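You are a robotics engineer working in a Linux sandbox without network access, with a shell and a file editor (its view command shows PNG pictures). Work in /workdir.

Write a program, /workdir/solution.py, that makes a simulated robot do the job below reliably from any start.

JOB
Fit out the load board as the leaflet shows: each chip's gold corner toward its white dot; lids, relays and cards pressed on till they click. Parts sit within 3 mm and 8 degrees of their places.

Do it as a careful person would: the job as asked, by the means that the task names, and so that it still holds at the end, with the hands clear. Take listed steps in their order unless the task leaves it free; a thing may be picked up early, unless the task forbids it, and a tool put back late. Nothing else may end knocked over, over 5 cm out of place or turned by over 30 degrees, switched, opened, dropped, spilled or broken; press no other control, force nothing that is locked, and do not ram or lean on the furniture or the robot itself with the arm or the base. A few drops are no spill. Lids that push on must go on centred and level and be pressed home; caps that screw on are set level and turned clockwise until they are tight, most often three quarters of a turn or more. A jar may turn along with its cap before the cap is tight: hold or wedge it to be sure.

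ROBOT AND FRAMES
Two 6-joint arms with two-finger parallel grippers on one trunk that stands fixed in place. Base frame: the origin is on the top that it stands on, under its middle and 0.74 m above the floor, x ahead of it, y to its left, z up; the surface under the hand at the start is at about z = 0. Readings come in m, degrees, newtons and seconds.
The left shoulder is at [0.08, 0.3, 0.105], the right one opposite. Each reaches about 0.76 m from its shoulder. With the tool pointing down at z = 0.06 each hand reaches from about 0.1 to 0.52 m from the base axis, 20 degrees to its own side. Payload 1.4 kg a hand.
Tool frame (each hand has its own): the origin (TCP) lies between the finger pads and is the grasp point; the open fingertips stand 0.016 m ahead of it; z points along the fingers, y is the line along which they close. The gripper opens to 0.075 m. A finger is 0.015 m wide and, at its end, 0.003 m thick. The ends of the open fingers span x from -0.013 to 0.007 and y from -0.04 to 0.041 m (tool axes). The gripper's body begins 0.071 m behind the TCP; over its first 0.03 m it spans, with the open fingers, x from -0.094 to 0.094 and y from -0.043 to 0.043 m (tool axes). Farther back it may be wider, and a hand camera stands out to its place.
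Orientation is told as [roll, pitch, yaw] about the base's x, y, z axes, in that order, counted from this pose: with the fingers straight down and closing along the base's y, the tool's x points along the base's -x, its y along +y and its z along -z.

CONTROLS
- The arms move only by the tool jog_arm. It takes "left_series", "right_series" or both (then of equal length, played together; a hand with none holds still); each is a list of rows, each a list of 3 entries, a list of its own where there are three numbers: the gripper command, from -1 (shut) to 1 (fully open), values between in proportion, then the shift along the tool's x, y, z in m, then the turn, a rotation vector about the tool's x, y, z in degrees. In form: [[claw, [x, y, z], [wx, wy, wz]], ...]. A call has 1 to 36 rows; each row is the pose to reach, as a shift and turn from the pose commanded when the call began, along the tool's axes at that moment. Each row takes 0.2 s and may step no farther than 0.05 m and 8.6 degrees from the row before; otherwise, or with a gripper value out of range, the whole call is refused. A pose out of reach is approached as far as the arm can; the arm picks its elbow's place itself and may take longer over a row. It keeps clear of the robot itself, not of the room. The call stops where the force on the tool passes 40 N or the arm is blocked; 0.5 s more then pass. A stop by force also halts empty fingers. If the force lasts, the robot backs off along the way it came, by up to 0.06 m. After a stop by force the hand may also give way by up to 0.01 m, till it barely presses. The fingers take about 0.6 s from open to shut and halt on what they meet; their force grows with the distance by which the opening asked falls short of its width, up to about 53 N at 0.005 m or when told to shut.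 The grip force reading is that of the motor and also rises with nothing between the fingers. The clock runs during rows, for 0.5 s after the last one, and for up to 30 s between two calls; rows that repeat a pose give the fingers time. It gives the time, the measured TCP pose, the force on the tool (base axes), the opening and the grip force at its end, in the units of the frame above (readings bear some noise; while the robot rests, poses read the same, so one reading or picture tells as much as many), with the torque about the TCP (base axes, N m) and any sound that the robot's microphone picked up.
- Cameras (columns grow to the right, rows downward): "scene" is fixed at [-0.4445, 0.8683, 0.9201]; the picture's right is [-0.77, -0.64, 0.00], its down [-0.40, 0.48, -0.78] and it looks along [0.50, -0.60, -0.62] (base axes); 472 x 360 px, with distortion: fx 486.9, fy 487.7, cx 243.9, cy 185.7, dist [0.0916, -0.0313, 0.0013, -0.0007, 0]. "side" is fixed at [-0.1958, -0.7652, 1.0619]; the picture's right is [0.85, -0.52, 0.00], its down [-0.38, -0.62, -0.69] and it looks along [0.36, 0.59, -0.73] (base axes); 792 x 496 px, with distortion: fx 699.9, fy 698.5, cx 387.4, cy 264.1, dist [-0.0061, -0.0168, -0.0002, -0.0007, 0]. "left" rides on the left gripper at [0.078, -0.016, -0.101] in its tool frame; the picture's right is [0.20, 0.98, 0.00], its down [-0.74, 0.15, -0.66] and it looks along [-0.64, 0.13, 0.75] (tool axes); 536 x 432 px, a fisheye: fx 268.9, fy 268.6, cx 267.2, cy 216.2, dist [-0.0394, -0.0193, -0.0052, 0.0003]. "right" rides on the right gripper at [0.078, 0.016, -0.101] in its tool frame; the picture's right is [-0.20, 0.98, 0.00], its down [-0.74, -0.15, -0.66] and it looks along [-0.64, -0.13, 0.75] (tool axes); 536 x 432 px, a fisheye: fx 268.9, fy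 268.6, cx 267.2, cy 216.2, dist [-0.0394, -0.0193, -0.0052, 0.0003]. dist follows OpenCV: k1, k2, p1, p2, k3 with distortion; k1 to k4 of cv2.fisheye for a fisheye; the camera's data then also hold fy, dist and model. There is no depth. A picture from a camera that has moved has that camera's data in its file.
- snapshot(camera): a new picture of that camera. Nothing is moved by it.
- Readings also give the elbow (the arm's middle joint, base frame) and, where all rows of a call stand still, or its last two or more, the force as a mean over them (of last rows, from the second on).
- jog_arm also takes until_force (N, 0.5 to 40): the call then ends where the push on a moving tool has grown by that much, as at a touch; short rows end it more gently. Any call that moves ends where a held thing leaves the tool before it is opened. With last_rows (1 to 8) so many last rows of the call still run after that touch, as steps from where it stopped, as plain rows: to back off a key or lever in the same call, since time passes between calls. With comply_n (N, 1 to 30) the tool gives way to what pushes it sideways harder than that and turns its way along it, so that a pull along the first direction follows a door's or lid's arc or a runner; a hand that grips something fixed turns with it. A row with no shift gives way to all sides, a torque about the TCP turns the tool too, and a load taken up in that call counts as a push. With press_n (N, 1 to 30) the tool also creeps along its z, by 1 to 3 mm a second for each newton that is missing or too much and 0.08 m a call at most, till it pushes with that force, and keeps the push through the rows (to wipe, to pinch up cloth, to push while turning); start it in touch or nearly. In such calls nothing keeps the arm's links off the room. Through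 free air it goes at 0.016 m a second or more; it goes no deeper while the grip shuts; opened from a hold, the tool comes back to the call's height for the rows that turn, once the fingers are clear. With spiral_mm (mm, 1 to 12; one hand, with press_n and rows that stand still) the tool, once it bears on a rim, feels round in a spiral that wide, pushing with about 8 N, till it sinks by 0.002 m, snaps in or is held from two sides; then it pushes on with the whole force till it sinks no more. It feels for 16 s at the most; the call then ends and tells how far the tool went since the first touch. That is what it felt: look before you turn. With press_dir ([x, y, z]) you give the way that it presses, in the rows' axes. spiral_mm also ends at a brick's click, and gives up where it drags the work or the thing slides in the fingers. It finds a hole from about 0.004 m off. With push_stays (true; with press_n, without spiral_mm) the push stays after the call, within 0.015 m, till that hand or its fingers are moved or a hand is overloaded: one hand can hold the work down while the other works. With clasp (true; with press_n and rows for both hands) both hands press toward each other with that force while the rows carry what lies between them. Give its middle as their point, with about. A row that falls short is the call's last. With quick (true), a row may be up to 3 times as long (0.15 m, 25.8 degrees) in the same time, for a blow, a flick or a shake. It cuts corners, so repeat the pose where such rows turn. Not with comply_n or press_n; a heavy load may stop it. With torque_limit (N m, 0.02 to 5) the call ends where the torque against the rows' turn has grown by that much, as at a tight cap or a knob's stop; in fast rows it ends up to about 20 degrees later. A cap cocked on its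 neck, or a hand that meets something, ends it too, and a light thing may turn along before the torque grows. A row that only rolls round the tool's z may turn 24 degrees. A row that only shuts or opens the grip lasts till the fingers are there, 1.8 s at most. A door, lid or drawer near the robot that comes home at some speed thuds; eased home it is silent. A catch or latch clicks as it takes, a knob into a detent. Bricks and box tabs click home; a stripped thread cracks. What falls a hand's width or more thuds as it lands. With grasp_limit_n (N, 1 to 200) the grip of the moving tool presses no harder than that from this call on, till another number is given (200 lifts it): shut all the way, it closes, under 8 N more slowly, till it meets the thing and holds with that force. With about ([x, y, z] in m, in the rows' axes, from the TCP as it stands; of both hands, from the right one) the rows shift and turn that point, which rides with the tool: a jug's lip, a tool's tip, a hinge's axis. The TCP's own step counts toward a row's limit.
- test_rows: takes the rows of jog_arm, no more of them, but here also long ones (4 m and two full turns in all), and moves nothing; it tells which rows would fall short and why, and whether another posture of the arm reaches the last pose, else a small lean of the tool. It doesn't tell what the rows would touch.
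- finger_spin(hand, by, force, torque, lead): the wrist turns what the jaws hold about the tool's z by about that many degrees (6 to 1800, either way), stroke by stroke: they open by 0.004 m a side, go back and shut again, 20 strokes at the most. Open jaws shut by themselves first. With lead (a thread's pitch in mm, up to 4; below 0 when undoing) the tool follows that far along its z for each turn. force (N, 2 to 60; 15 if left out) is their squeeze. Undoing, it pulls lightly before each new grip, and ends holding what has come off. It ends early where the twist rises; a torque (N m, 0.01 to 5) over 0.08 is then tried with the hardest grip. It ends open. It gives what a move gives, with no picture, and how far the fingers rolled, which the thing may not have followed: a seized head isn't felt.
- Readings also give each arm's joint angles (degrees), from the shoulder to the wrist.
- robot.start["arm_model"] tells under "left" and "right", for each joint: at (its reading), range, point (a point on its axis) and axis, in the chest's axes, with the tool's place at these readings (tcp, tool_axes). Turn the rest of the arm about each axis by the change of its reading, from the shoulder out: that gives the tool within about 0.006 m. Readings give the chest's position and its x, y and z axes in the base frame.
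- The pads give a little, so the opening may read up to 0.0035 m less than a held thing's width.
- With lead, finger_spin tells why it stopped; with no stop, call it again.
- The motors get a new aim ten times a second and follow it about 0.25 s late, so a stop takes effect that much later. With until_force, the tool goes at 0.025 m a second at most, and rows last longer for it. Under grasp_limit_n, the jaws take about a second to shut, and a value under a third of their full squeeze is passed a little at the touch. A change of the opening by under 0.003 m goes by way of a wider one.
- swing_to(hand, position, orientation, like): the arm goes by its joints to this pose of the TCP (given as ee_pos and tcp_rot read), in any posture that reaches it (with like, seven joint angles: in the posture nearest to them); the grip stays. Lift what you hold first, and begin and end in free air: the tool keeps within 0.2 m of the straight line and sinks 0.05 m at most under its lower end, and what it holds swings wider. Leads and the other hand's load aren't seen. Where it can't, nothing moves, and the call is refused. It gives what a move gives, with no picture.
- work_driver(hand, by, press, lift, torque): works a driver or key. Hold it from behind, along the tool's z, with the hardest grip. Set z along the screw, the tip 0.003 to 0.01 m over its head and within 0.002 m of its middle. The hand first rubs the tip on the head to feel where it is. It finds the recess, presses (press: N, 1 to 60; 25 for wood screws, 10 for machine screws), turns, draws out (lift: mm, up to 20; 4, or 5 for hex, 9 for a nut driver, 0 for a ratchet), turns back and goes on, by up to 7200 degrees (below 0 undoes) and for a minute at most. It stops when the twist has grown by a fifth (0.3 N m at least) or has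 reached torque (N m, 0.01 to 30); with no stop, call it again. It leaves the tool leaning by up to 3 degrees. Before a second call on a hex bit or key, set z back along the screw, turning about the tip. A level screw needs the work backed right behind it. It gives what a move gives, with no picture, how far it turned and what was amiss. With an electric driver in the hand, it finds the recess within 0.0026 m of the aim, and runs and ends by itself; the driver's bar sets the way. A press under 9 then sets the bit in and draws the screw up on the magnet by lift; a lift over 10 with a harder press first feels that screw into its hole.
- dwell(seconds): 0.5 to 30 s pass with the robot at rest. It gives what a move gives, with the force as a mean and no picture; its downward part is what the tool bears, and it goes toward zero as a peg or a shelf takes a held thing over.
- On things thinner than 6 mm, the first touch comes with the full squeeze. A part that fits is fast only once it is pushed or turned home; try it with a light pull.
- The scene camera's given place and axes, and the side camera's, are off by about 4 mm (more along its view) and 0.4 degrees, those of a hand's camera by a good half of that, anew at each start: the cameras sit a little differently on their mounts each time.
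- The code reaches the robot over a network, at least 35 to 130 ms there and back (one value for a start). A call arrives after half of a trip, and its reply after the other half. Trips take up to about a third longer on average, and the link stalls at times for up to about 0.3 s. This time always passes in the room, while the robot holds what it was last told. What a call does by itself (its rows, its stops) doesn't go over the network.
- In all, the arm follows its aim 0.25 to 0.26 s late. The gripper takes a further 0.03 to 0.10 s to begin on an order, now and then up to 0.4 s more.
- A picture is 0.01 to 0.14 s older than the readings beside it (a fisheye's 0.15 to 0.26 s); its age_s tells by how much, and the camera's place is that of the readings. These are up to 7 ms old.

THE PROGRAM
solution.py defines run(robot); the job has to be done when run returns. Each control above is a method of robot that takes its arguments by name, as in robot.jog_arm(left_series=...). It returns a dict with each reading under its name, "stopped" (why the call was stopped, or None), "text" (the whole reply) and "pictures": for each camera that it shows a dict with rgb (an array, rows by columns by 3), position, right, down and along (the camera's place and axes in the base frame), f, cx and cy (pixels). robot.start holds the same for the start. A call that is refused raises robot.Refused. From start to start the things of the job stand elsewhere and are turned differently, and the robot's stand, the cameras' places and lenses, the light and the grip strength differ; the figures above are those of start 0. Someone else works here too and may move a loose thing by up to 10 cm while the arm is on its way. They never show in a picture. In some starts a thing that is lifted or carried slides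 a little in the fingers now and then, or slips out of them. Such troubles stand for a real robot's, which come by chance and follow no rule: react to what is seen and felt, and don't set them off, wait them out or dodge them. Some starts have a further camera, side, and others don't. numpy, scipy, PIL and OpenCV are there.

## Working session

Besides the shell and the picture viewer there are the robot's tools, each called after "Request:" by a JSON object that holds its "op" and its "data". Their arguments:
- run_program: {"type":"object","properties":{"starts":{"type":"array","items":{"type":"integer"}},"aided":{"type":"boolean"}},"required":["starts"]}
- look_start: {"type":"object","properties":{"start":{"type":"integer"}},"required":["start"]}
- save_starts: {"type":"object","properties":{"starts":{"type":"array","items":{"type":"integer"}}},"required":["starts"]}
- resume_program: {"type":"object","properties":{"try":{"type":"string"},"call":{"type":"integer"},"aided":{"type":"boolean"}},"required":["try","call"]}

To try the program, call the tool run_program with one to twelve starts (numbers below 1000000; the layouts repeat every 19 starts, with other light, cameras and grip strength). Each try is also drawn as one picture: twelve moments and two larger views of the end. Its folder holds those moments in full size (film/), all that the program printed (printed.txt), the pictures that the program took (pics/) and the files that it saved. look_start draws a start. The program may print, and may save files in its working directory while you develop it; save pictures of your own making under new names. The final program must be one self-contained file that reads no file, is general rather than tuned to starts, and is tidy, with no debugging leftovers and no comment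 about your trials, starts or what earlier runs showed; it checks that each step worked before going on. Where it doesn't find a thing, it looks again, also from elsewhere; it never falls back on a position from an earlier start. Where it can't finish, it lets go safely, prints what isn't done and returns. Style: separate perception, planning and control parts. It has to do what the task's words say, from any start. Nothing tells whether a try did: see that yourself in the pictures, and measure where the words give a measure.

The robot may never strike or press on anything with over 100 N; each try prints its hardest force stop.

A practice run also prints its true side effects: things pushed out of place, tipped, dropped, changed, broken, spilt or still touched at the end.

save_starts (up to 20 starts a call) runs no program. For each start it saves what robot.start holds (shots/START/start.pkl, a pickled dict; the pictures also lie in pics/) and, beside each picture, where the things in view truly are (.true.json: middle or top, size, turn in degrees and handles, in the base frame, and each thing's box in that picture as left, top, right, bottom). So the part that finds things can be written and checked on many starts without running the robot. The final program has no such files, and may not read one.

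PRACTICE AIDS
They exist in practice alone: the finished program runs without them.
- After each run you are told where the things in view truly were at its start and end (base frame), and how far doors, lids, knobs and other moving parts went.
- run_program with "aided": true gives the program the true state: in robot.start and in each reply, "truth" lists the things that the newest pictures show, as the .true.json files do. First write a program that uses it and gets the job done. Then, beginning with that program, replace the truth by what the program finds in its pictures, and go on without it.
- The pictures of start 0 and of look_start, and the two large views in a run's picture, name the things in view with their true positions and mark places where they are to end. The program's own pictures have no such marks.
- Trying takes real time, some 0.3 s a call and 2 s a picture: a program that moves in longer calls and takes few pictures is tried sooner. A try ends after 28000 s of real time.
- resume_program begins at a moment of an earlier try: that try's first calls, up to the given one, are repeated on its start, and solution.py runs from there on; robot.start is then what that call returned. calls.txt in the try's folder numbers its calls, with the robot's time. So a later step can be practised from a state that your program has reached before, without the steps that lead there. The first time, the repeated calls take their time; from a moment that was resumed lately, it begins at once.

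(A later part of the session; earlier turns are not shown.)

Request:
{"op": "run_program", "data": {"starts": [1900,1904,1905,1908,1910,1915,1917,1913,1914,1911]}}

```text
start 1900: the program ran to its end; ended at 878 s after 514 calls; force stops 0; side effects: none; picture: runs/040_start1900/film.png
truly, at the start (base frame, m): contact block middle [0.338, 0.319, 0.009], turned 77.0 degrees; chip nest middle [0.203, 0.335, 0.007], turned 176.0 degrees; set-up chip middle [0.297, -0.158, 0.025], turned -90.0 degrees; heat sink middle [0.4, 0.066, 0.014], turned -156.0 degrees; contact block middle [0.415, 0.371, 0.009], turned -126.0 degrees; chip nest middle [0.301, 0.426, 0.007], turned -47.0 degrees; set-up chip middle [0.297, -0.206, 0.025], turned 0.0 degrees; heat sink middle [0.48, -0.26, 0.014], turned 57.0 degrees; socket lid middle [0.533, 0.397, 0.005], turned 100.0 degrees; socket lid middle [0.421, 0.16, 0.005], turned 45.0 degrees; orange relay middle [0.397, 0.003, 0.015], turned 2.0 degrees; white relay middle [0.444, -0.178, 0.015], turned 2.0 degrees; orange relay middle [0.137, -0.187, 0.015], turned -104.0 degrees; orange relay middle [0.566, -0.146, 0.015], turned -38.0 degrees; red plug-in card middle [0.153, -0.292, 0.004], turned 37.0 degrees; yellow plug-in card middle [0.176, 0.098, 0.004], turned -149.0 degrees
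truly, at the end (base frame, m): contact block middle [0.264, 0.119, 0.022], turned 90.0 degrees; chip nest middle [0.264, 0.031, 0.03], turned 90.0 degrees; set-up chip middle [0.265, 0.119, 0.033], turned -91.0 degrees; heat sink middle [0.264, 0.119, 0.049], turned -156.0 degrees; contact block middle [0.264, 0.031, 0.022], turned -90.0 degrees; chip nest middle [0.264, 0.119, 0.03], turned -90.0 degrees; set-up chip middle [0.265, 0.031, 0.033], turned -90.0 degrees; heat sink middle [0.264, 0.031, 0.049], turned 86.0 degrees; socket lid middle [0.264, 0.031, 0.041], turned -90.0 degrees; socket lid middle [0.264, 0.119, 0.041], turned 90.0 degrees; orange relay middle [0.33, 0.132, 0.029], turned 89.0 degrees; white relay middle [0.33, 0.094, 0.029], turned -89.0 degrees; orange relay middle [0.33, 0.056, 0.029], turned -89.0 degrees; orange relay middle [0.33, 0.018, 0.029], turned 90.0 degrees; red plug-in card middle [0.29, 0.183, 0.04], turned 90.0 degrees; yellow plug-in card middle [0.29, -0.033, 0.04], turned -90.0 degrees
heat sink on site 2: the heat sink is not where it was seen; trying anew
The board is fitted out.

start 1904: the program ran to its end; ended at 769 s after 495 calls; force stops 0; side effects: none; picture: runs/040_start1904/film.png
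truly, at the start (base frame, m): contact block middle [0.318, 0.576, 0.009], turned 15.0 degrees; chip nest middle [0.431, 0.678, 0.007], turned -105.0 degrees; set-up chip middle [0.297, 0.142, 0.025], turned -90.0 degrees; heat sink middle [0.167, 0.495, 0.014], turned -83.0 degrees; contact block middle [0.212, 0.755, 0.009], turned -62.0 degrees; chip nest middle [0.325, 0.771, 0.007], turned -95.0 degrees; set-up chip middle [0.297, 0.094, 0.025], turned 0.0 degrees; heat sink middle [0.533, 0.119, 0.014], turned -48.0 degrees; socket lid middle [0.426, 0.768, 0.005], turned 41.0 degrees; socket lid middle [0.108, 0.597, 0.005], turned -86.0 degrees; orange relay middle [0.414, 0.417, 0.015], turned 79.0 degrees; white relay middle [0.131, 0.112, 0.015], turned 115.0 degrees; orange relay middle [0.188, 0.034, 0.011], turned 73.0 degrees; orange relay middle [0.084, 0.144, 0.015], turned 24.0 degrees; red plug-in card middle [0.431, -0.017, 0.004], turned -115.0 degrees; yellow plug-in card middle [0.292, -0.012, 0.004], turned 114.0 degrees
truly, at the end (base frame, m): contact block middle [0.264, 0.419, 0.022], turned -90.0 degrees; chip nest middle [0.264, 0.419, 0.03], turned 90.0 degrees; set-up chip middle [0.264, 0.332, 0.033], turned -90.0 degrees; heat sink middle [0.264, 0.419, 0.049], turned -82.0 degrees; contact block middle [0.264, 0.331, 0.022], turned -90.0 degrees; chip nest middle [0.264, 0.331, 0.03], turned 90.0 degrees; set-up chip middle [0.264, 0.419, 0.033], turned -90.0 degrees; heat sink middle [0.264, 0.331, 0.049], turned -47.0 degrees; socket lid middle [0.264, 0.331, 0.041], turned -90.0 degrees; socket lid middle [0.264, 0.419, 0.041], turned -90.0 degrees; orange relay middle [0.33, 0.432, 0.03], turned 90.0 degrees; white relay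 middle [0.33, 0.394, 0.029], turned 90.0 degrees; orange relay middle [0.33, 0.318, 0.03], turned 90.0 degrees; orange relay middle [0.33, 0.356, 0.029], turned 90.0 degrees; red plug-in card middle [0.29, 0.483, 0.039], turned 90.0 degrees; yellow plug-in card middle [0.29, 0.267, 0.04], turned -90.0 degrees
The board is fitted out.

start 1905: the program ran to its end; ended at 857 s after 530 calls; force stops 0; side effects: none; picture: runs/040_start1905/film.png
truly, at the start (base frame, m): contact block middle [0.431, 0.436, 0.009], turned -83.0 degrees; chip nest middle [0.254, 0.499, 0.007], turned -118.0 degrees; set-up chip middle [0.276, 0.052, 0.025], turned -98.0 degrees; heat sink middle [0.362, -0.123, 0.014], turned -86.0 degrees; contact block middle [0.309, 0.664, 0.009], turned -138.0 degrees; chip nest middle [0.26, 0.582, 0.007], turned -25.0 degrees; set-up chip middle [0.269, 0.004, 0.025], turned -8.0 degrees; heat sink middle [0.468, 0.014, 0.014], turned -120.0 degrees; socket lid middle [0.058, 0.431, 0.005], turned 121.0 degrees; socket lid middle [0.473, 0.621, 0.005], turned 37.0 degrees; orange relay middle [0.166, 0.234, 0.015], turned -179.0 degrees; white relay middle [0.14, 0.289, 0.015], turned 111.0 degrees; orange relay middle [0.092, -0.056, 0.015], turned -89.0 degrees; orange relay middle [0.472, -0.083, 0.015], turned 157.0 degrees; red plug-in card middle [0.173, 0.012, 0.011], turned -8.0 degrees; yellow plug-in card middle [0.413, 0.273, 0.004], turned -32.0 degrees
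truly, at the end (base frame, m): contact block middle [0.264, 0.319, 0.022], turned -90.0 degrees; chip nest middle [0.264, 0.319, 0.03], turned 90.0 degrees; set-up chip middle [0.264, 0.232, 0.033], turned -90.0 degrees; heat sink middle [0.264, 0.231, 0.049], turned -86.0 degrees; contact block middle [0.264, 0.231, 0.022], turned -90.0 degrees; chip nest middle [0.264, 0.231, 0.03], turned -90.0 degrees; set-up chip middle [0.263, 0.319, 0.033], turned -90.0 degrees; heat sink middle [0.264, 0.319, 0.049], turned -120.0 degrees; socket lid middle [0.264, 0.231, 0.041], turned 90.0 degrees; socket lid middle [0.264, 0.319, 0.041], turned 90.0 degrees; orange relay middle [0.33, 0.332, 0.029], turned 90.0 degrees; white relay middle [0.33, 0.294, 0.029], turned 89.0 degrees; orange relay middle [0.33, 0.256, 0.029], turned -90.0 degrees; orange relay middle [0.33, 0.218, 0.029], turned 90.0 degrees; red plug-in card middle [0.29, 0.384, 0.039], turned 90.0 degrees; yellow plug-in card middle [0.29, 0.167, 0.039], turned -90.0 degrees
heat sink on site 2: the part does not go in; trying anew
The board is fitted out.

start 1908: the program ran to its end; ended at 834 s after 501 calls; force stops 0; side effects: none; picture: runs/040_start1908/film.png
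truly, at the start (base frame, m): contact block middle [0.067, 0.144, 0.009], turned -144.0 degrees; chip nest middle [0.352, 0.153, 0.007], turned 66.0 degrees; set-up chip middle [0.297, -0.358, 0.025], turned -90.0 degrees; heat sink middle [0.379, 0.051, 0.014], turned 111.0 degrees; contact block middle [0.268, 0.221, 0.009], turned -56.0 degrees; chip nest middle [0.135, 0.057, 0.007], turned 154.0 degrees; set-up chip middle [0.297, -0.406, 0.025], turned 0.0 degrees; heat sink middle [0.184, -0.223, 0.014], turned 149.0 degrees; socket lid middle [0.255, 0.064, 0.005], turned 118.0 degrees; socket lid middle [0.498, 0.12, 0.005], turned 131.0 degrees; orange relay middle [0.162, -0.508, 0.015], turned 148.0 degrees; white relay middle [0.432, -0.097, 0.015], turned -31.0 degrees; orange relay middle [0.415, -0.222, 0.015], turned 73.0 degrees; red plug-in card middle [0.466, -0.501, 0.004], turned 6.0 degrees; yellow plug-in card middle [0.371, -0.512, 0.004], turned -105.0 degrees; parts holder middle [0.317, -0.38, 0.011], turned -90.0 degrees
truly, at the end (base frame, m): contact block middle [0.264, -0.169, 0.022], turned 90.0 degrees; chip nest middle [0.264, -0.169, 0.03], turned -90.0 degrees; set-up chip middle [0.264, -0.082, 0.033], turned -90.0 degrees; heat sink middle [0.264, -0.169, 0.049], turned 110.0 degrees; contact block middle [0.264, -0.081, 0.022], turned -90.0 degrees; chip nest middle [0.264, -0.081, 0.03], turned 90.0 degrees; set-up chip middle [0.264, -0.169, 0.033], turned -90.0 degrees; heat sink middle [0.265, -0.081, 0.049], turned 150.0 degrees; socket lid middle [0.264, -0.081, 0.041], turned 90.0 degrees; socket lid middle [0.264, -0.169, 0.041], turned 90.0 degrees; orange relay middle [0.33, -0.068, 0.029], turned -90.0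 degrees; white relay middle [0.33, -0.106, 0.029], turned -90.0 degrees; orange relay middle [0.33, -0.144, 0.029], turned 90.0 degrees; orange relay middle [0.33, -0.182, 0.029], turned -90.0 degrees; red plug-in card middle [0.29, -0.017, 0.04], turned 90.0 degrees; yellow plug-in card middle [0.29, -0.233, 0.039], turned -90.0 degrees
The board is fitted out.

start 1910: the program ran to its end; ended at 748 s after 442 calls; force stops 0; side effects: none; picture: runs/040_start1910/film.png
truly, at the start (base frame, m): contact block middle [0.447, 0.34, 0.009], turned 11.0 degrees; chip nest middle [0.421, 0.094, 0.007], turned -49.0 degrees; set-up chip middle [0.297, -0.058, 0.025], turned -90.0 degrees; heat sink middle [0.148, -0.044, 0.014], turned -138.0 degrees; contact block middle [0.308, 0.49, 0.009], turned -177.0 degrees; chip nest middle [0.328, 0.379, 0.007], turned -31.0 degrees; set-up chip middle [0.297, -0.106, 0.025], turned 0.0 degrees; heat sink middle [0.31, -0.172, 0.014], turned -69.0 degrees; socket lid middle [0.448, 0.199, 0.005], turned -5.0 degrees; socket lid middle [0.21, 0.564, 0.005], turned 7.0 degrees; orange relay middle [0.194, 0.146, 0.015], turned 106.0 degrees; white relay middle [0.442, -0.197, 0.015], turned 0.0 degrees; orange relay middle [0.135, 0.113, 0.015], turned -57.0 degrees; orange relay middle [0.464, -0.121, 0.015], turned -113.0 degrees; red plug-in card middle [0.126, -0.133, 0.004], turned -110.0 degrees; yellow plug-in card middle [0.443, -0.033, 0.004], turned -7.0 degrees
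truly, at the end (base frame, m): contact block middle [0.264, 0.131, 0.022], turned -90.0 degrees; chip nest middle [0.264, 0.131, 0.03], turned 90.0 degrees; set-up chip middle [0.263, 0.219, 0.033], turned -90.0 degrees; heat sink middle [0.264, 0.219, 0.049], turned -139.0 degrees; contact block middle [0.264, 0.219, 0.022], turned 90.0 degrees; chip nest middle [0.264, 0.219, 0.03], turned -90.0 degrees; set-up chip middle [0.264, 0.132, 0.033], turned -90.0 degrees; heat sink middle [0.264, 0.131, 0.049], turned -39.0 degrees; socket lid middle [0.264, 0.131, 0.041], turned -90.0 degrees; socket lid middle [0.264, 0.219, 0.041], turned -90.0 degrees; orange relay middle [0.33, 0.156, 0.03], turned -90.0 degrees; white relay middle [0.33, 0.194, 0.029], turned 90.0 degrees; orange relay middle [0.33, 0.232, 0.029], turned -90.0 degrees; orange relay middle [0.33, 0.118, 0.029], turned -90.0 degrees; red plug-in card middle [0.29, 0.283, 0.04], turned -91.0 degrees; yellow plug-in card middle [0.29, 0.067, 0.039], turned -90.0 degrees
The board is fitted out.

start 1915: the program ran to its end; ended at 803 s after 472 calls; force stops 0; side effects: none; picture: runs/040_start1915/film.png
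truly, at the start (base frame, m): contact block middle [0.422, 0.163, 0.009], turned -61.0 degrees; chip nest middle [0.4, 0.551, 0.007], turned 117.0 degrees; set-up chip middle [0.297, -0.058, 0.025], turned -90.0 degrees; heat sink middle [0.136, 0.059, 0.014], turned -21.0 degrees; contact block middle [0.492, 0.422, 0.009], turned -138.0 degrees; chip nest middle [0.081, 0.153, 0.007], turned 16.0 degrees; set-up chip middle [0.297, -0.106, 0.025], turned 0.0 degrees; heat sink middle [0.299, 0.016, 0.014], turned 69.0 degrees; socket lid middle [0.317, 0.412, 0.005], turned 122.0 degrees; socket lid middle [0.196, 0.485, 0.005], turned -162.0 degrees; orange relay middle [0.167, 0.226, 0.015], turned -21.0 degrees; white relay middle [0.437, -0.071, 0.015], turned 85.0 degrees; orange relay middle [0.423, -0.211, 0.015], turned 25.0 degrees; orange relay middle [0.423, 0.055, 0.015], turned -173.0 degrees; red plug-in card middle [0.019, -0.163, 0.004], turned 83.0 degrees; yellow plug-in card middle [0.099, -0.023, 0.004], turned -32.0 degrees
truly, at the end (base frame, m): contact block middle [0.264, 0.131, 0.022], turned -90.0 degrees; chip nest middle [0.264, 0.219, 0.03], turned 90.0 degrees; set-up chip middle [0.265, 0.22, 0.033], turned -90.0 degrees; heat sink middle [0.264, 0.219, 0.049], turned -22.0 degrees; contact block middle [0.264, 0.219, 0.022], turned 90.0 degrees; chip nest middle [0.264, 0.131, 0.03], turned -90.0 degrees; set-up chip middle [0.264, 0.132, 0.033], turned -90.0 degrees; heat sink middle [0.264, 0.131, 0.049], turned 68.0 degrees; socket lid middle [0.264, 0.219, 0.041], turned 90.0 degrees; socket lid middle [0.264, 0.131, 0.041], turned 90.0 degrees; orange relay middle [0.33, 0.232, 0.029], turned 90.0 degrees; white relay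 middle [0.33, 0.194, 0.029], turned 91.0 degrees; orange relay middle [0.33, 0.118, 0.029], turned 90.0 degrees; orange relay middle [0.33, 0.156, 0.03], turned 91.0 degrees; red plug-in card middle [0.29, 0.283, 0.039], turned -90.0 degrees; yellow plug-in card middle [0.29, 0.067, 0.039], turned -90.0 degrees
The board is fitted out.

start 1917: the program ran to its end; ended at 766 s after 483 calls; force stops 0; side effects: none; picture: runs/040_start1917/film.png
truly, at the start (base frame, m): contact block middle [0.417, 0.363, 0.009], turned 115.0 degrees; chip nest middle [0.226, 0.694, 0.007], turned 41.0 degrees; set-up chip middle [0.289, 0.128, 0.025], turned -89.0 degrees; heat sink middle [0.267, -0.03, 0.014], turned 11.0 degrees; contact block middle [0.112, 0.688, 0.009], turned 141.0 degrees; chip nest middle [0.143, 0.538, 0.007], turned 170.0 degrees; set-up chip middle [0.29, 0.08, 0.025], turned 1.0 degrees; heat sink middle [0.39, 0.201, 0.014], turned 37.0 degrees; socket lid middle [0.431, 0.562, 0.005], turned 64.0 degrees; socket lid middle [0.13, 0.426, 0.005], turned 21.0 degrees; orange relay middle [0.447, 0.086, 0.011], turned 51.0 degrees; white relay middle [0.433, 0.151, 0.008], turned 76.0 degrees; orange relay middle [0.163, 0.157, 0.015], turned -111.0 degrees; orange relay middle [0.157, 0.34, 0.015], turned -106.0 degrees; red plug-in card middle [0.195, 0.015, 0.004], turned -163.0 degrees; yellow plug-in card middle [0.511, 0.058, 0.004], turned 148.0 degrees
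truly, at the end (base frame, m): contact block middle [0.264, 0.331, 0.022], turned 90.0 degrees; chip nest middle [0.264, 0.331, 0.03], turned -90.0 degrees; set-up chip middle [0.264, 0.332, 0.033], turned -90.0 degrees; heat sink middle [0.264, 0.331, 0.049], turned 41.0 degrees; contact block middle [0.264, 0.419, 0.022], turned 90.0 degrees; chip nest middle [0.264, 0.419, 0.03], turned 90.0 degrees; set-up chip middle [0.264, 0.419, 0.033], turned -90.0 degrees; heat sink middle [0.264, 0.419, 0.049], turned 36.0 degrees; socket lid middle [0.264, 0.331, 0.041], turned -90.0 degrees; socket lid middle [0.264, 0.419, 0.041], turned -90.0 degrees; orange relay middle [0.33, 0.318, 0.029], turned 90.0 degrees; white relay middle [0.33, 0.394, 0.029], turned 90.0 degrees; orange relay middle [0.33, 0.432, 0.029], turned -90.0 degrees; orange relay middle [0.33, 0.356, 0.029], turned 90.0 degrees; red plug-in card middle [0.29, 0.483, 0.04], turned 90.0 degrees; yellow plug-in card middle [0.29, 0.267, 0.04], turned -90.0 degrees
The board is fitted out.

start 1913: the program ran to its end; ended at 959 s after 556 calls; force stops 0; side effects: none; picture: runs/040_start1913/film.png
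truly, at the start (base frame, m): contact block middle [0.422, -0.011, 0.009], turned 119.0 degrees; chip nest middle [0.495, 0.229, 0.007], turned 139.0 degrees; set-up chip middle [0.297, -0.308, 0.025], turned -90.0 degrees; heat sink middle [0.427, -0.116, 0.014], turned -152.0 degrees; contact block middle [0.159, 0.101, 0.009], turned 148.0 degrees; chip nest middle [0.308, 0.131, 0.007], turned 114.0 degrees; set-up chip middle [0.297, -0.356, 0.025], turned 0.0 degrees; heat sink middle [0.403, -0.487, 0.014], turned -164.0 degrees; socket lid middle [0.375, 0.348, 0.005], turned -55.0 degrees; socket lid middle [0.136, -0.128, 0.005], turned -111.0 degrees; orange relay middle [0.399, -0.197, 0.015], turned 1.0 degrees; white relay middle [0.107, -0.382, 0.015], turned 56.0 degrees; orange relay middle [0.438, -0.178, 0.015], turned 80.0 degrees; orange relay middle [0.132, -0.247, 0.015], turned 72.0 degrees; red plug-in card middle [0.467, -0.374, 0.004], turned -167.0 degrees; yellow plug-in card middle [0.293, -0.474, 0.004], turned 71.0 degrees
truly, at the end (base frame, m): contact block middle [0.264, -0.119, 0.022], turned 90.0 degrees; chip nest middle [0.264, -0.119, 0.03], turned -90.0 degrees; set-up chip middle [0.263, -0.031, 0.033], turned -90.0 degrees; heat sink middle [0.264, -0.119, 0.049], turned -152.0 degrees; contact block middle [0.264, -0.031, 0.022], turned -90.0 degrees; chip nest middle [0.264, -0.031, 0.03], turned 90.0 degrees; heat sink middle [0.264, -0.031, 0.049], turned -164.0 degrees; socket lid middle [0.264, -0.119, 0.041], turned -90.0 degrees; socket lid middle [0.264, -0.031, 0.041], turned 90.0 degrees; orange relay middle [0.33, -0.018, 0.029], turned -90.0 degrees; white relay middle [0.33, -0.056, 0.029], turned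 90.0 degrees; orange relay middle [0.33, -0.094, 0.03], turned 90.0 degrees; orange relay middle [0.33, -0.132, 0.029], turned -90.0 degrees; red plug-in card middle [0.29, 0.033, 0.039], turned -90.0 degrees; yellow plug-in card middle [0.29, -0.183, 0.039], turned 90.0 degrees; guide bush middle [0.269, -0.537, 0.028], turned -90.0 degrees
white relay in K2: the white relay is not where it was seen; trying anew
The board is fitted out.

start 1914: the program ran to its end; ended at 904 s after 514 calls; force stops 0; side effects: none; picture: runs/040_start1914/film.png
truly, at the start (base frame, m): contact block middle [0.1, 0.638, 0.009], turned -95.0 degrees; chip nest middle [0.497, 0.683, 0.007], turned -75.0 degrees; set-up chip middle [0.297, 0.142, 0.025], turned -90.0 degrees; heat sink middle [0.46, 0.077, 0.014], turned -174.0 degrees; contact block middle [0.22, 0.663, 0.009], turned -161.0 degrees; chip nest middle [0.159, 0.498, 0.007], turned -95.0 degrees; set-up chip middle [0.297, 0.094, 0.025], turned 0.0 degrees; heat sink middle [0.102, 0.075, 0.014], turned -21.0 degrees; socket lid middle [0.293, 0.649, 0.005], turned 96.0 degrees; socket lid middle [0.334, 0.814, 0.005], turned 76.0 degrees; orange relay middle [0.46, 0.392, 0.015], turned 13.0 degrees; white relay middle [0.404, 0.384, 0.015], turned -39.0 degrees; orange relay middle [0.371, 0.55, 0.015], turned -2.0 degrees; orange relay middle [0.132, 0.193, 0.015], turned 39.0 degrees; red plug-in card middle [0.206, 0.207, 0.011], turned -59.0 degrees; yellow plug-in card middle [0.439, -0.023, 0.004], turned -171.0 degrees
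truly, at the end (base frame, m): contact block middle [0.264, 0.419, 0.022], turned 90.0 degrees; chip nest middle [0.264, 0.331, 0.03], turned -90.0 degrees; set-up chip middle [0.264, 0.419, 0.033], turned -89.0 degrees; heat sink middle [0.264, 0.331, 0.049], turned -174.0 degrees; contact block middle [0.264, 0.331, 0.022], turned 90.0 degrees; chip nest middle [0.264, 0.419, 0.03], turned 90.0 degrees; set-up chip middle [0.264, 0.331, 0.033], turned -90.0 degrees; heat sink middle [0.264, 0.419, 0.049], turned -22.0 degrees; socket lid middle [0.264, 0.419, 0.041], turned 90.0 degrees; socket lid middle [0.264, 0.331, 0.041], turned 90.0 degrees; orange relay middle [0.33, 0.356, 0.029], turned -90.0 degrees; white relay middle [0.33, 0.394, 0.029], turned -90.0 degrees; orange relay middle [0.33, 0.432, 0.029], turned -90.0 degrees; orange relay middle [0.33, 0.318, 0.029], turned -90.0 degrees; red plug-in card middle [0.29, 0.483, 0.039], turned 90.0 degrees; yellow plug-in card middle [0.29, 0.267, 0.039], turned -90.0 degrees
socket lid on site 2: the socket lid is not where it was seen; trying anew
red card in J1: the red card is not where it was seen; trying anew
The board is fitted out.

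start 1911: the program ran to its end; ended at 828 s after 484 calls; force stops 0; side effects: none; picture: runs/040_start1911/film.png
truly, at the start (base frame, m): contact block middle [0.094, 0.113, 0.009], turned 125.0 degrees; chip nest middle [0.237, 0.229, 0.007], turned 49.0 degrees; set-up chip middle [0.297, -0.258, 0.025], turned -90.0 degrees; heat sink middle [0.45, 0.048, 0.014], turned -96.0 degrees; contact block middle [0.45, 0.179, 0.009], turned -120.0 degrees; chip nest middle [0.337, 0.212, 0.007], turned 85.0 degrees; set-up chip middle [0.297, -0.306, 0.025], turned 0.0 degrees; heat sink middle [0.185, -0.365, 0.014], turned 157.0 degrees; socket lid middle [0.306, 0.362, 0.005], turned 161.0 degrees; socket lid middle [0.586, 0.313, 0.005], turned -107.0 degrees; orange relay middle [0.178, 0.034, 0.015], turned -18.0 degrees; white relay middle [0.036, -0.149, 0.015], turned -167.0 degrees; orange relay middle [0.443, -0.165, 0.015], turned -54.0 degrees; orange relay middle [0.554, -0.291, 0.015], turned 62.0 degrees; red plug-in card middle [0.131, -0.18, 0.004], turned 8.0 degrees; yellow plug-in card middle [0.416, -0.074, 0.004], turned -172.0 degrees
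truly, at the end (base frame, m): contact block middle [0.264, 0.019, 0.022], turned -90.0 degrees; chip nest middle [0.264, -0.069, 0.03], turned 90.0 degrees; set-up chip middle [0.264, 0.018, 0.033], turned -90.0 degrees; heat sink middle [0.264, -0.069, 0.049], turned -97.0 degrees; contact block middle [0.264, -0.069, 0.022], turned 90.0 degrees; chip nest middle [0.264, 0.019, 0.03], turned 90.0 degrees; set-up chip middle [0.264, -0.069, 0.033], turned -90.0 degrees; heat sink middle [0.264, 0.019, 0.049], turned 157.0 degrees; socket lid middle [0.264, 0.019, 0.041], turned 90.0 degrees; socket lid middle [0.264, -0.069, 0.041], turned -90.0 degrees; orange relay middle [0.33, 0.032, 0.03], turned 90.0 degrees; white relay middle [0.33, -0.006, 0.029], turned -90.0 degrees; orange relay middle [0.33, -0.044, 0.029], turned -90.0 degrees; orange relay middle [0.33, -0.082, 0.029], turned 90.0 degrees; red plug-in card middle [0.29, 0.083, 0.039], turned -90.0 degrees; yellow plug-in card middle [0.29, -0.133, 0.039], turned 90.0 degrees
The board is fitted out.
```

```bash
cd /workdir; ls runs/040_start1913 runs/040_start1913/film; ls runs/040_start1913/pics | wc -l; ls runs/040_start1913/pics | head -40; cat runs/040_start1913/printed.txt; head -30 runs/040_start1913/calls.txt
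```

```text
runs/040_start1913:
calls.txt
film
film.png
pics
printed.txt
solution.py

runs/040_start1913/film:
00_0s.png
01_30s.png
02_80s.png
03_103s.png
04_174s.png
05_218s.png
06_309s.png
07_389s.png
08_539s.png
09_665s.png
10_866s.png
11_959s.png
222
000_left.json
000_left.png
000_right.json
000_right.png
000_scene.json
000_scene.png
000_side.json
000_side.png
006_left.json
006_left.png
010_right.json
010_right.png
013_right.json
013_right.png
015_right.json
015_right.png
017_right.json
017_right.png
020_right.json
020_right.png
022_right.json
022_right.png
025_right.json
025_right.png
030_left.json
030_left.png
032_left.json
032_left.png
034_left.json
034_left.png
037_left.json
037_left.png
039_left.json
039_left.png
042_left.json
042_left.png
046_left.json
046_left.png
048_left.json
048_left.png
white relay in K2: the white relay is not where it was seen; trying anew
The board is fitted out.
1 1.9 s swing_to
2 5.9 s jog_arm
3 6.7 s swing_to
4 9.5 s jog_arm
5 9.6 s snapshot
6 14.3 s jog_arm
7 18.7 s jog_arm
8 18.8 s snapshot
9 21.5 s jog_arm
10 21.6 s snapshot
11 23.4 s jog_arm
12 23.5 s snapshot
13 25.4 s jog_arm
14 25.5 s snapshot
15 30.4 s jog_arm
16 30.5 s snapshot
17 33.1 s jog_arm
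18 33.2 s snapshot
19 39.9 s jog_arm
20 40.2 s snapshot
21 47.2 s jog_arm
22 53.9 s jog_arm
23 53.9 s snapshot
24 56.2 s jog_arm
25 56.3 s snapshot
26 58.6 s jog_arm
27 58.6 s snapshot
28 64.3 s jog_arm
29 64.4 s snapshot
30 66.7 s jog_arm
```

View /workdir/runs/040_start1913/film.png

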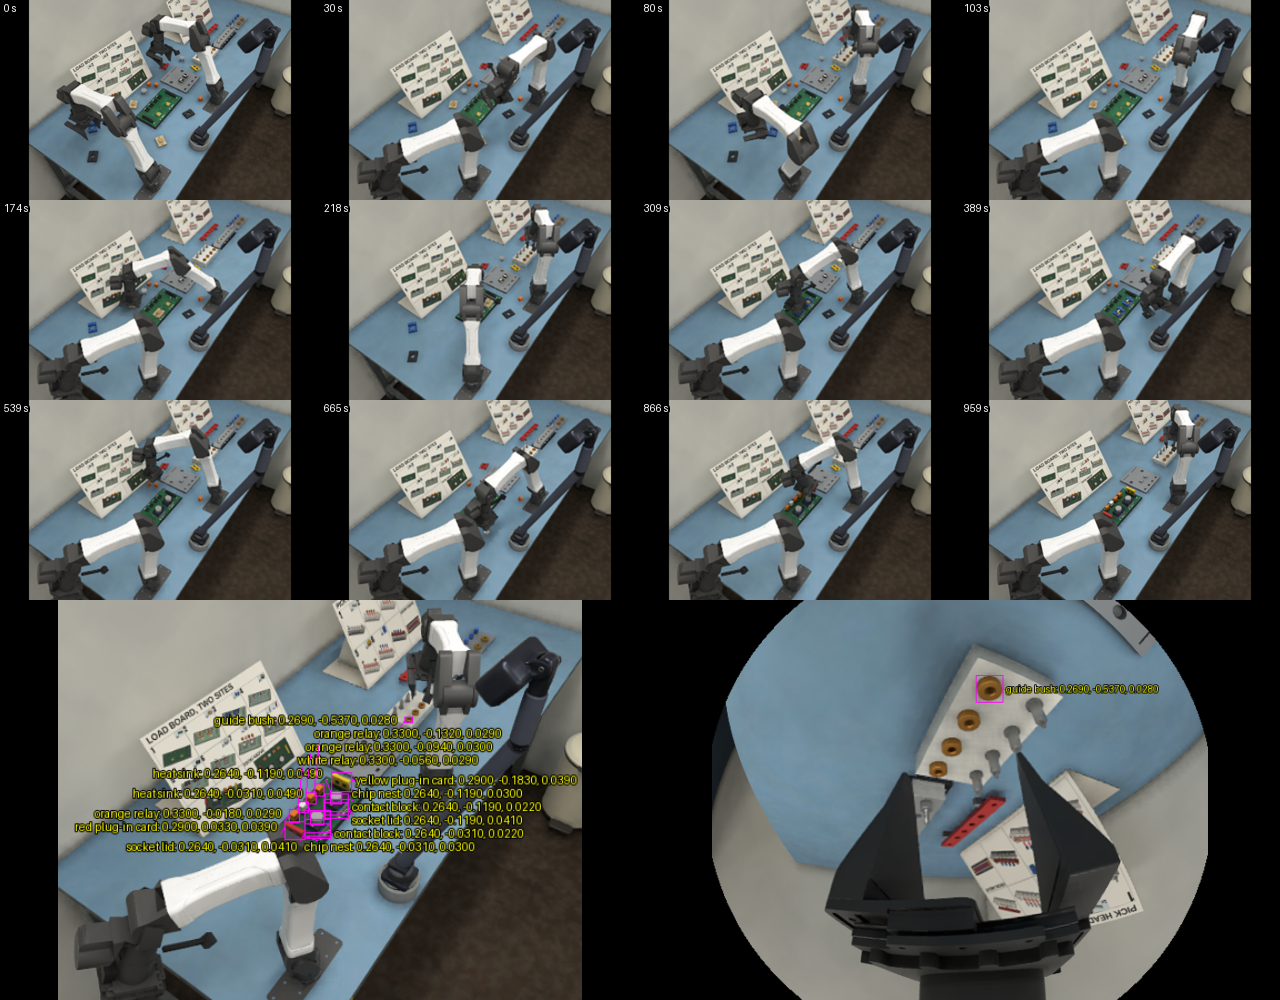

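```bash
cd /workdir; ls runs/040_start1913/pics/*.png | xargs -n1 basename | tr '\n' ' '; echo; cat runs/040_start1913/pics/048_left.json; python - <<'E'
import glob,cv2,numpy as np,os
fs=sorted(glob.glob('runs/040_start1913/pics/*.png'))
fs=[f for f in fs if 120<=int(os.path.basename(f)[:3])<=330]
ims=[]
for f in fs:
    im=cv2.resize(cv2.imread(f),(268,216)); cv2.putText(im,os.path.basename(f)[:-4],(3,14),0,.5,(0,255,255),1); ims.append(im)
while len(ims)%7: ims.append(ims[0]*0)
cv2.imwrite('/tmp/m.png',np.vstack([np.hstack(ims[i:i+7]) for i in range(0,len(ims),7)]))
E
```

```text
000_left.png 000_right.png 000_scene.png 000_side.png 006_left.png 010_right.png 013_right.png 015_right.png 017_right.png 020_right.png 022_right.png 025_right.png 030_left.png 032_left.png 034_left.png 037_left.png 039_left.png 042_left.png 046_left.png 048_left.png 051_left.png 055_right.png 057_right.png 059_right.png 062_right.png 065_right.png 071_left.png 078_left.png 081_left.png 090_left.png 095_right.png 101_right.png 106_right.png 114_right.png 119_left.png 126_left.png 130_left.png 137_left.png 141_left.png 149_left.png 152_left.png 162_left.png 168_right.png 170_right.png 174_right.png 181_right.png 187_right.png 190_right.png 198_right.png 202_right.png 207_right.png 216_right.png 224_right.png 229_right.png 238_right.png 242_right.png 249_right.png 254_right.png 266_right.png 271_left.png 278_left.png 284_left.png 295_left.png 300_right.png 308_right.png 311_right.png 317_right.png 321_right.png 328_right.png 333_right.png 342_right.png 346_right.png 353_right.png 358_right.png 369_right.png 372_right.png 382_right.png 387_right.png 390_right.png 399_right.png 407_right.png 414_right.png 423_right.png 427_left.png 433_left.png 445_right.png 452_right.png 456_right.png 468_right.png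 471_right.png 477_right.png 479_right.png 491_right.png 494_right.png 501_right.png 509_right.png 517_right.png 521_right.png 535_right.png 538_right.png 546_right.png 553_right.png 555_right.png 560_right.png 572_right.png 575_right.png 583_right.png 590_right.png 592_right.png 595_right.png 605_right.png 
{"position": [0.3583, 0.2812, 0.2701], "right": [-0.9533, -0.2845, -0.1014], "down": [-0.2793, 0.703, 0.6541], "along": [-0.1148, 0.6519, -0.7496], "f": 268.9, "cx": 267.2, "cy": 216.2, "fy": 268.6, "dist": [-0.0394, -0.0193, -0.0052, 0.0003], "model": "fisheye", "age_s": 0.163}
```

View /tmp/m.png

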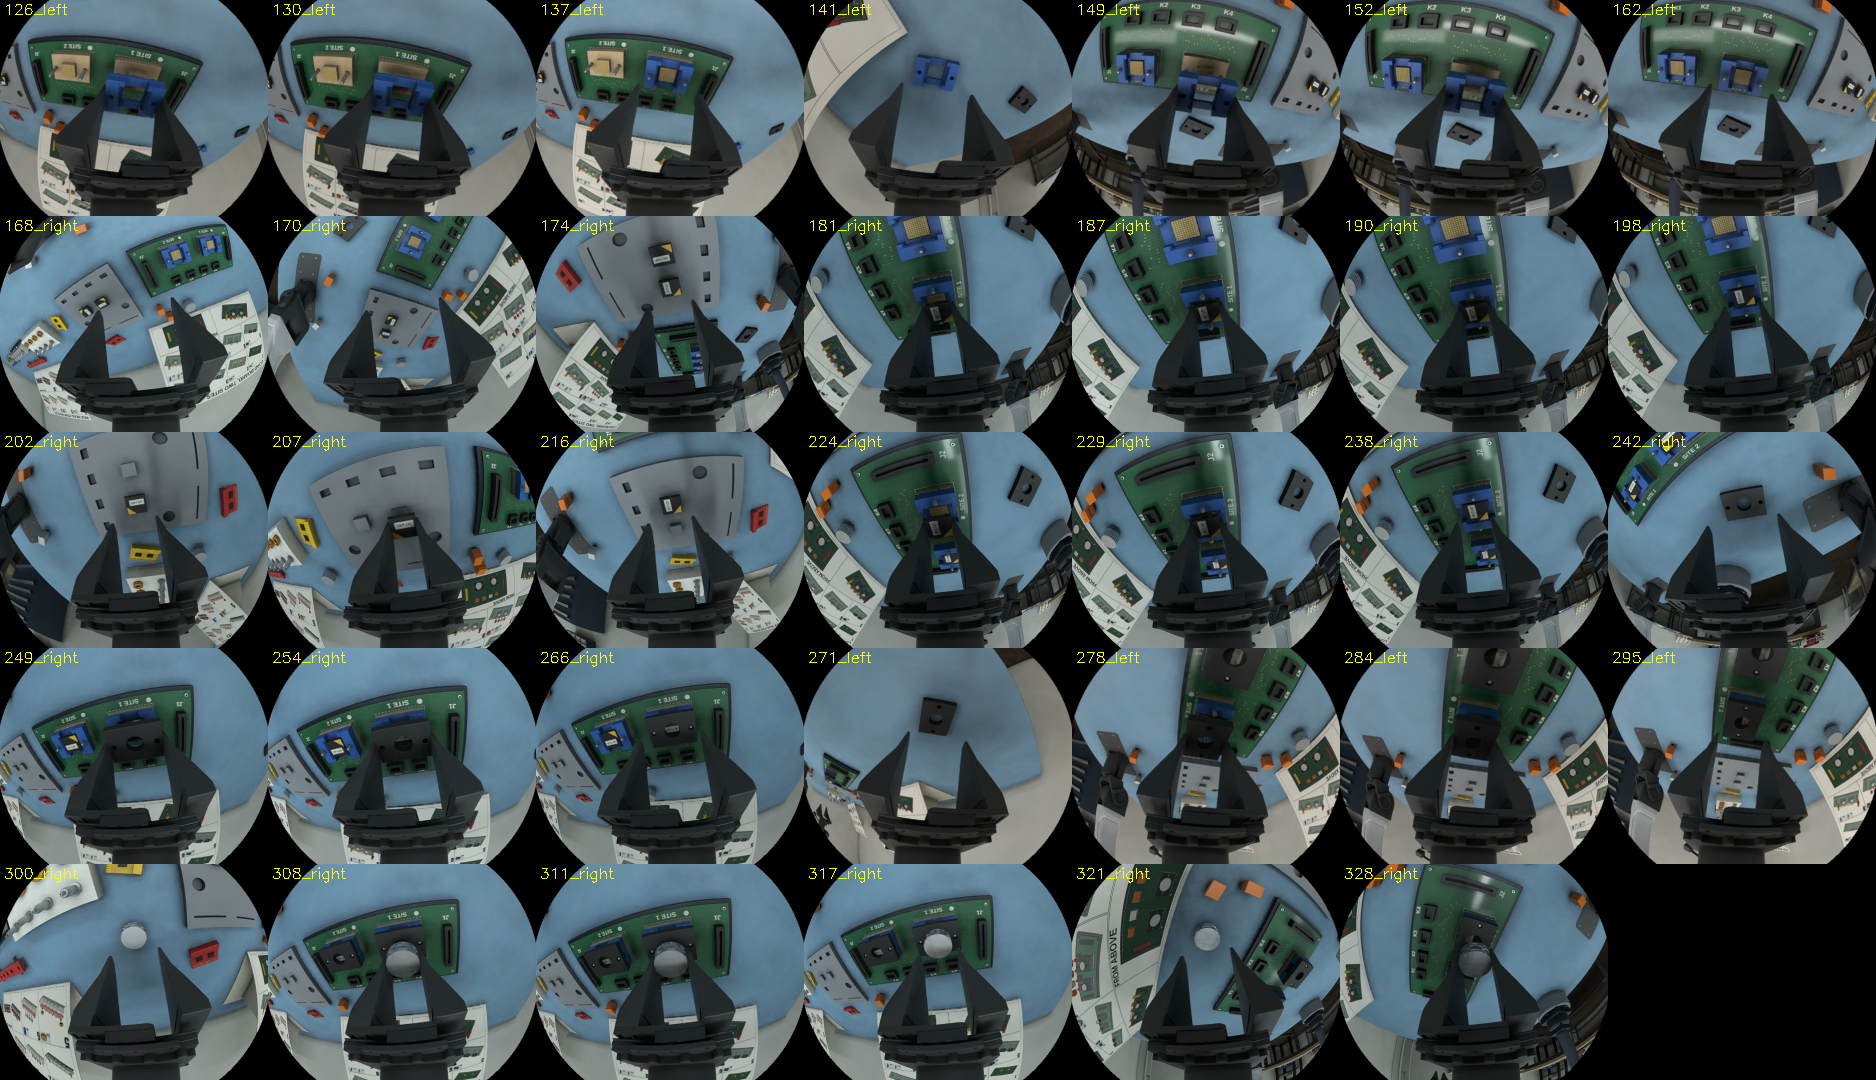

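```bash
cd /workdir; python - <<'E'
import cv2,numpy as np
d='runs/040_start1913/pics/'
a=cv2.imread(d+'266_right.png')[90:250,70:270]
b=cv2.imread(d+'238_right.png')[90:250,180:380]
c=cv2.imread(d+'198_right.png')[90:250,180:380]
e=cv2.imread(d+'317_right.png')[90:250,70:270]
r=lambda x:cv2.resize(x,None,fx=4,fy=4,interpolation=cv2.INTER_CUBIC)
cv2.imwrite('/tmp/m2.png',np.vstack([np.hstack([r(a),r(b)]),np.hstack([r(c),r(e)])]))
E
for s in 1900 1904 1905 1908 1910 1911 1913 1914 1915 1917; do cmp solution.py runs/040_start$s/solution.py && echo $s same; done; grep -n "open(\|pickle\|imwrite\|imread\|truth\|#D" solution.py | head; ls start0/pics; ls dev
```

```text
1900 same
1904 same
1905 same
1908 same
1910 same
1911 same
1913 same
1914 same
1915 same
1917 same
000_left.json
000_left.png
000_right.json
000_right.png
000_scene.json
000_scene.png
000_side.json
000_side.png
__pycache__
b1.py
b2.py
b3.py
b4.py
b5.py
b6.py
bak
base.py
build.py
c1.py
c2.py
c9.py
cal0.pkl
cal1.pkl
cal11.pkl
cal13.pkl
cal18.pkl
cal7.pkl
cal_old.py
devsol.sh
dg.py
ed.py
edge.py
exp1.py
f1.pkl
f1.py
f2.py
f3.py
f4.py
f5.py
f6.py
f7.py
f9.py
g1.py
g2.py
g3.py
g4.py
g5.py
h1.py
h10.py
h11.py
h12.py
h13.py
h14.py
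h2.py
h3.py
h4.py
h5.py
h6.py
h7.py
h8.py
h9.py
harness.py
hs.py
k1.py
k2.py
k3.py
k4.py
k5.py
k6.py
k7.py
lg.py
models.py
mot.py
p1.py
p2.py
p3.py
p4.py
p5.py
p6.py
p7.py
p8.py
plot.py
probe.pkl
probe2.pkl
probe3.pkl
probeD.pkl
q1.py
q2.py
r1.py
rec.py
rel.py
rs.py
rs2.py
sh.py
stub_survey.py
sv
t.py
viz.py
vw.py
wide.pkl
x1.py
```

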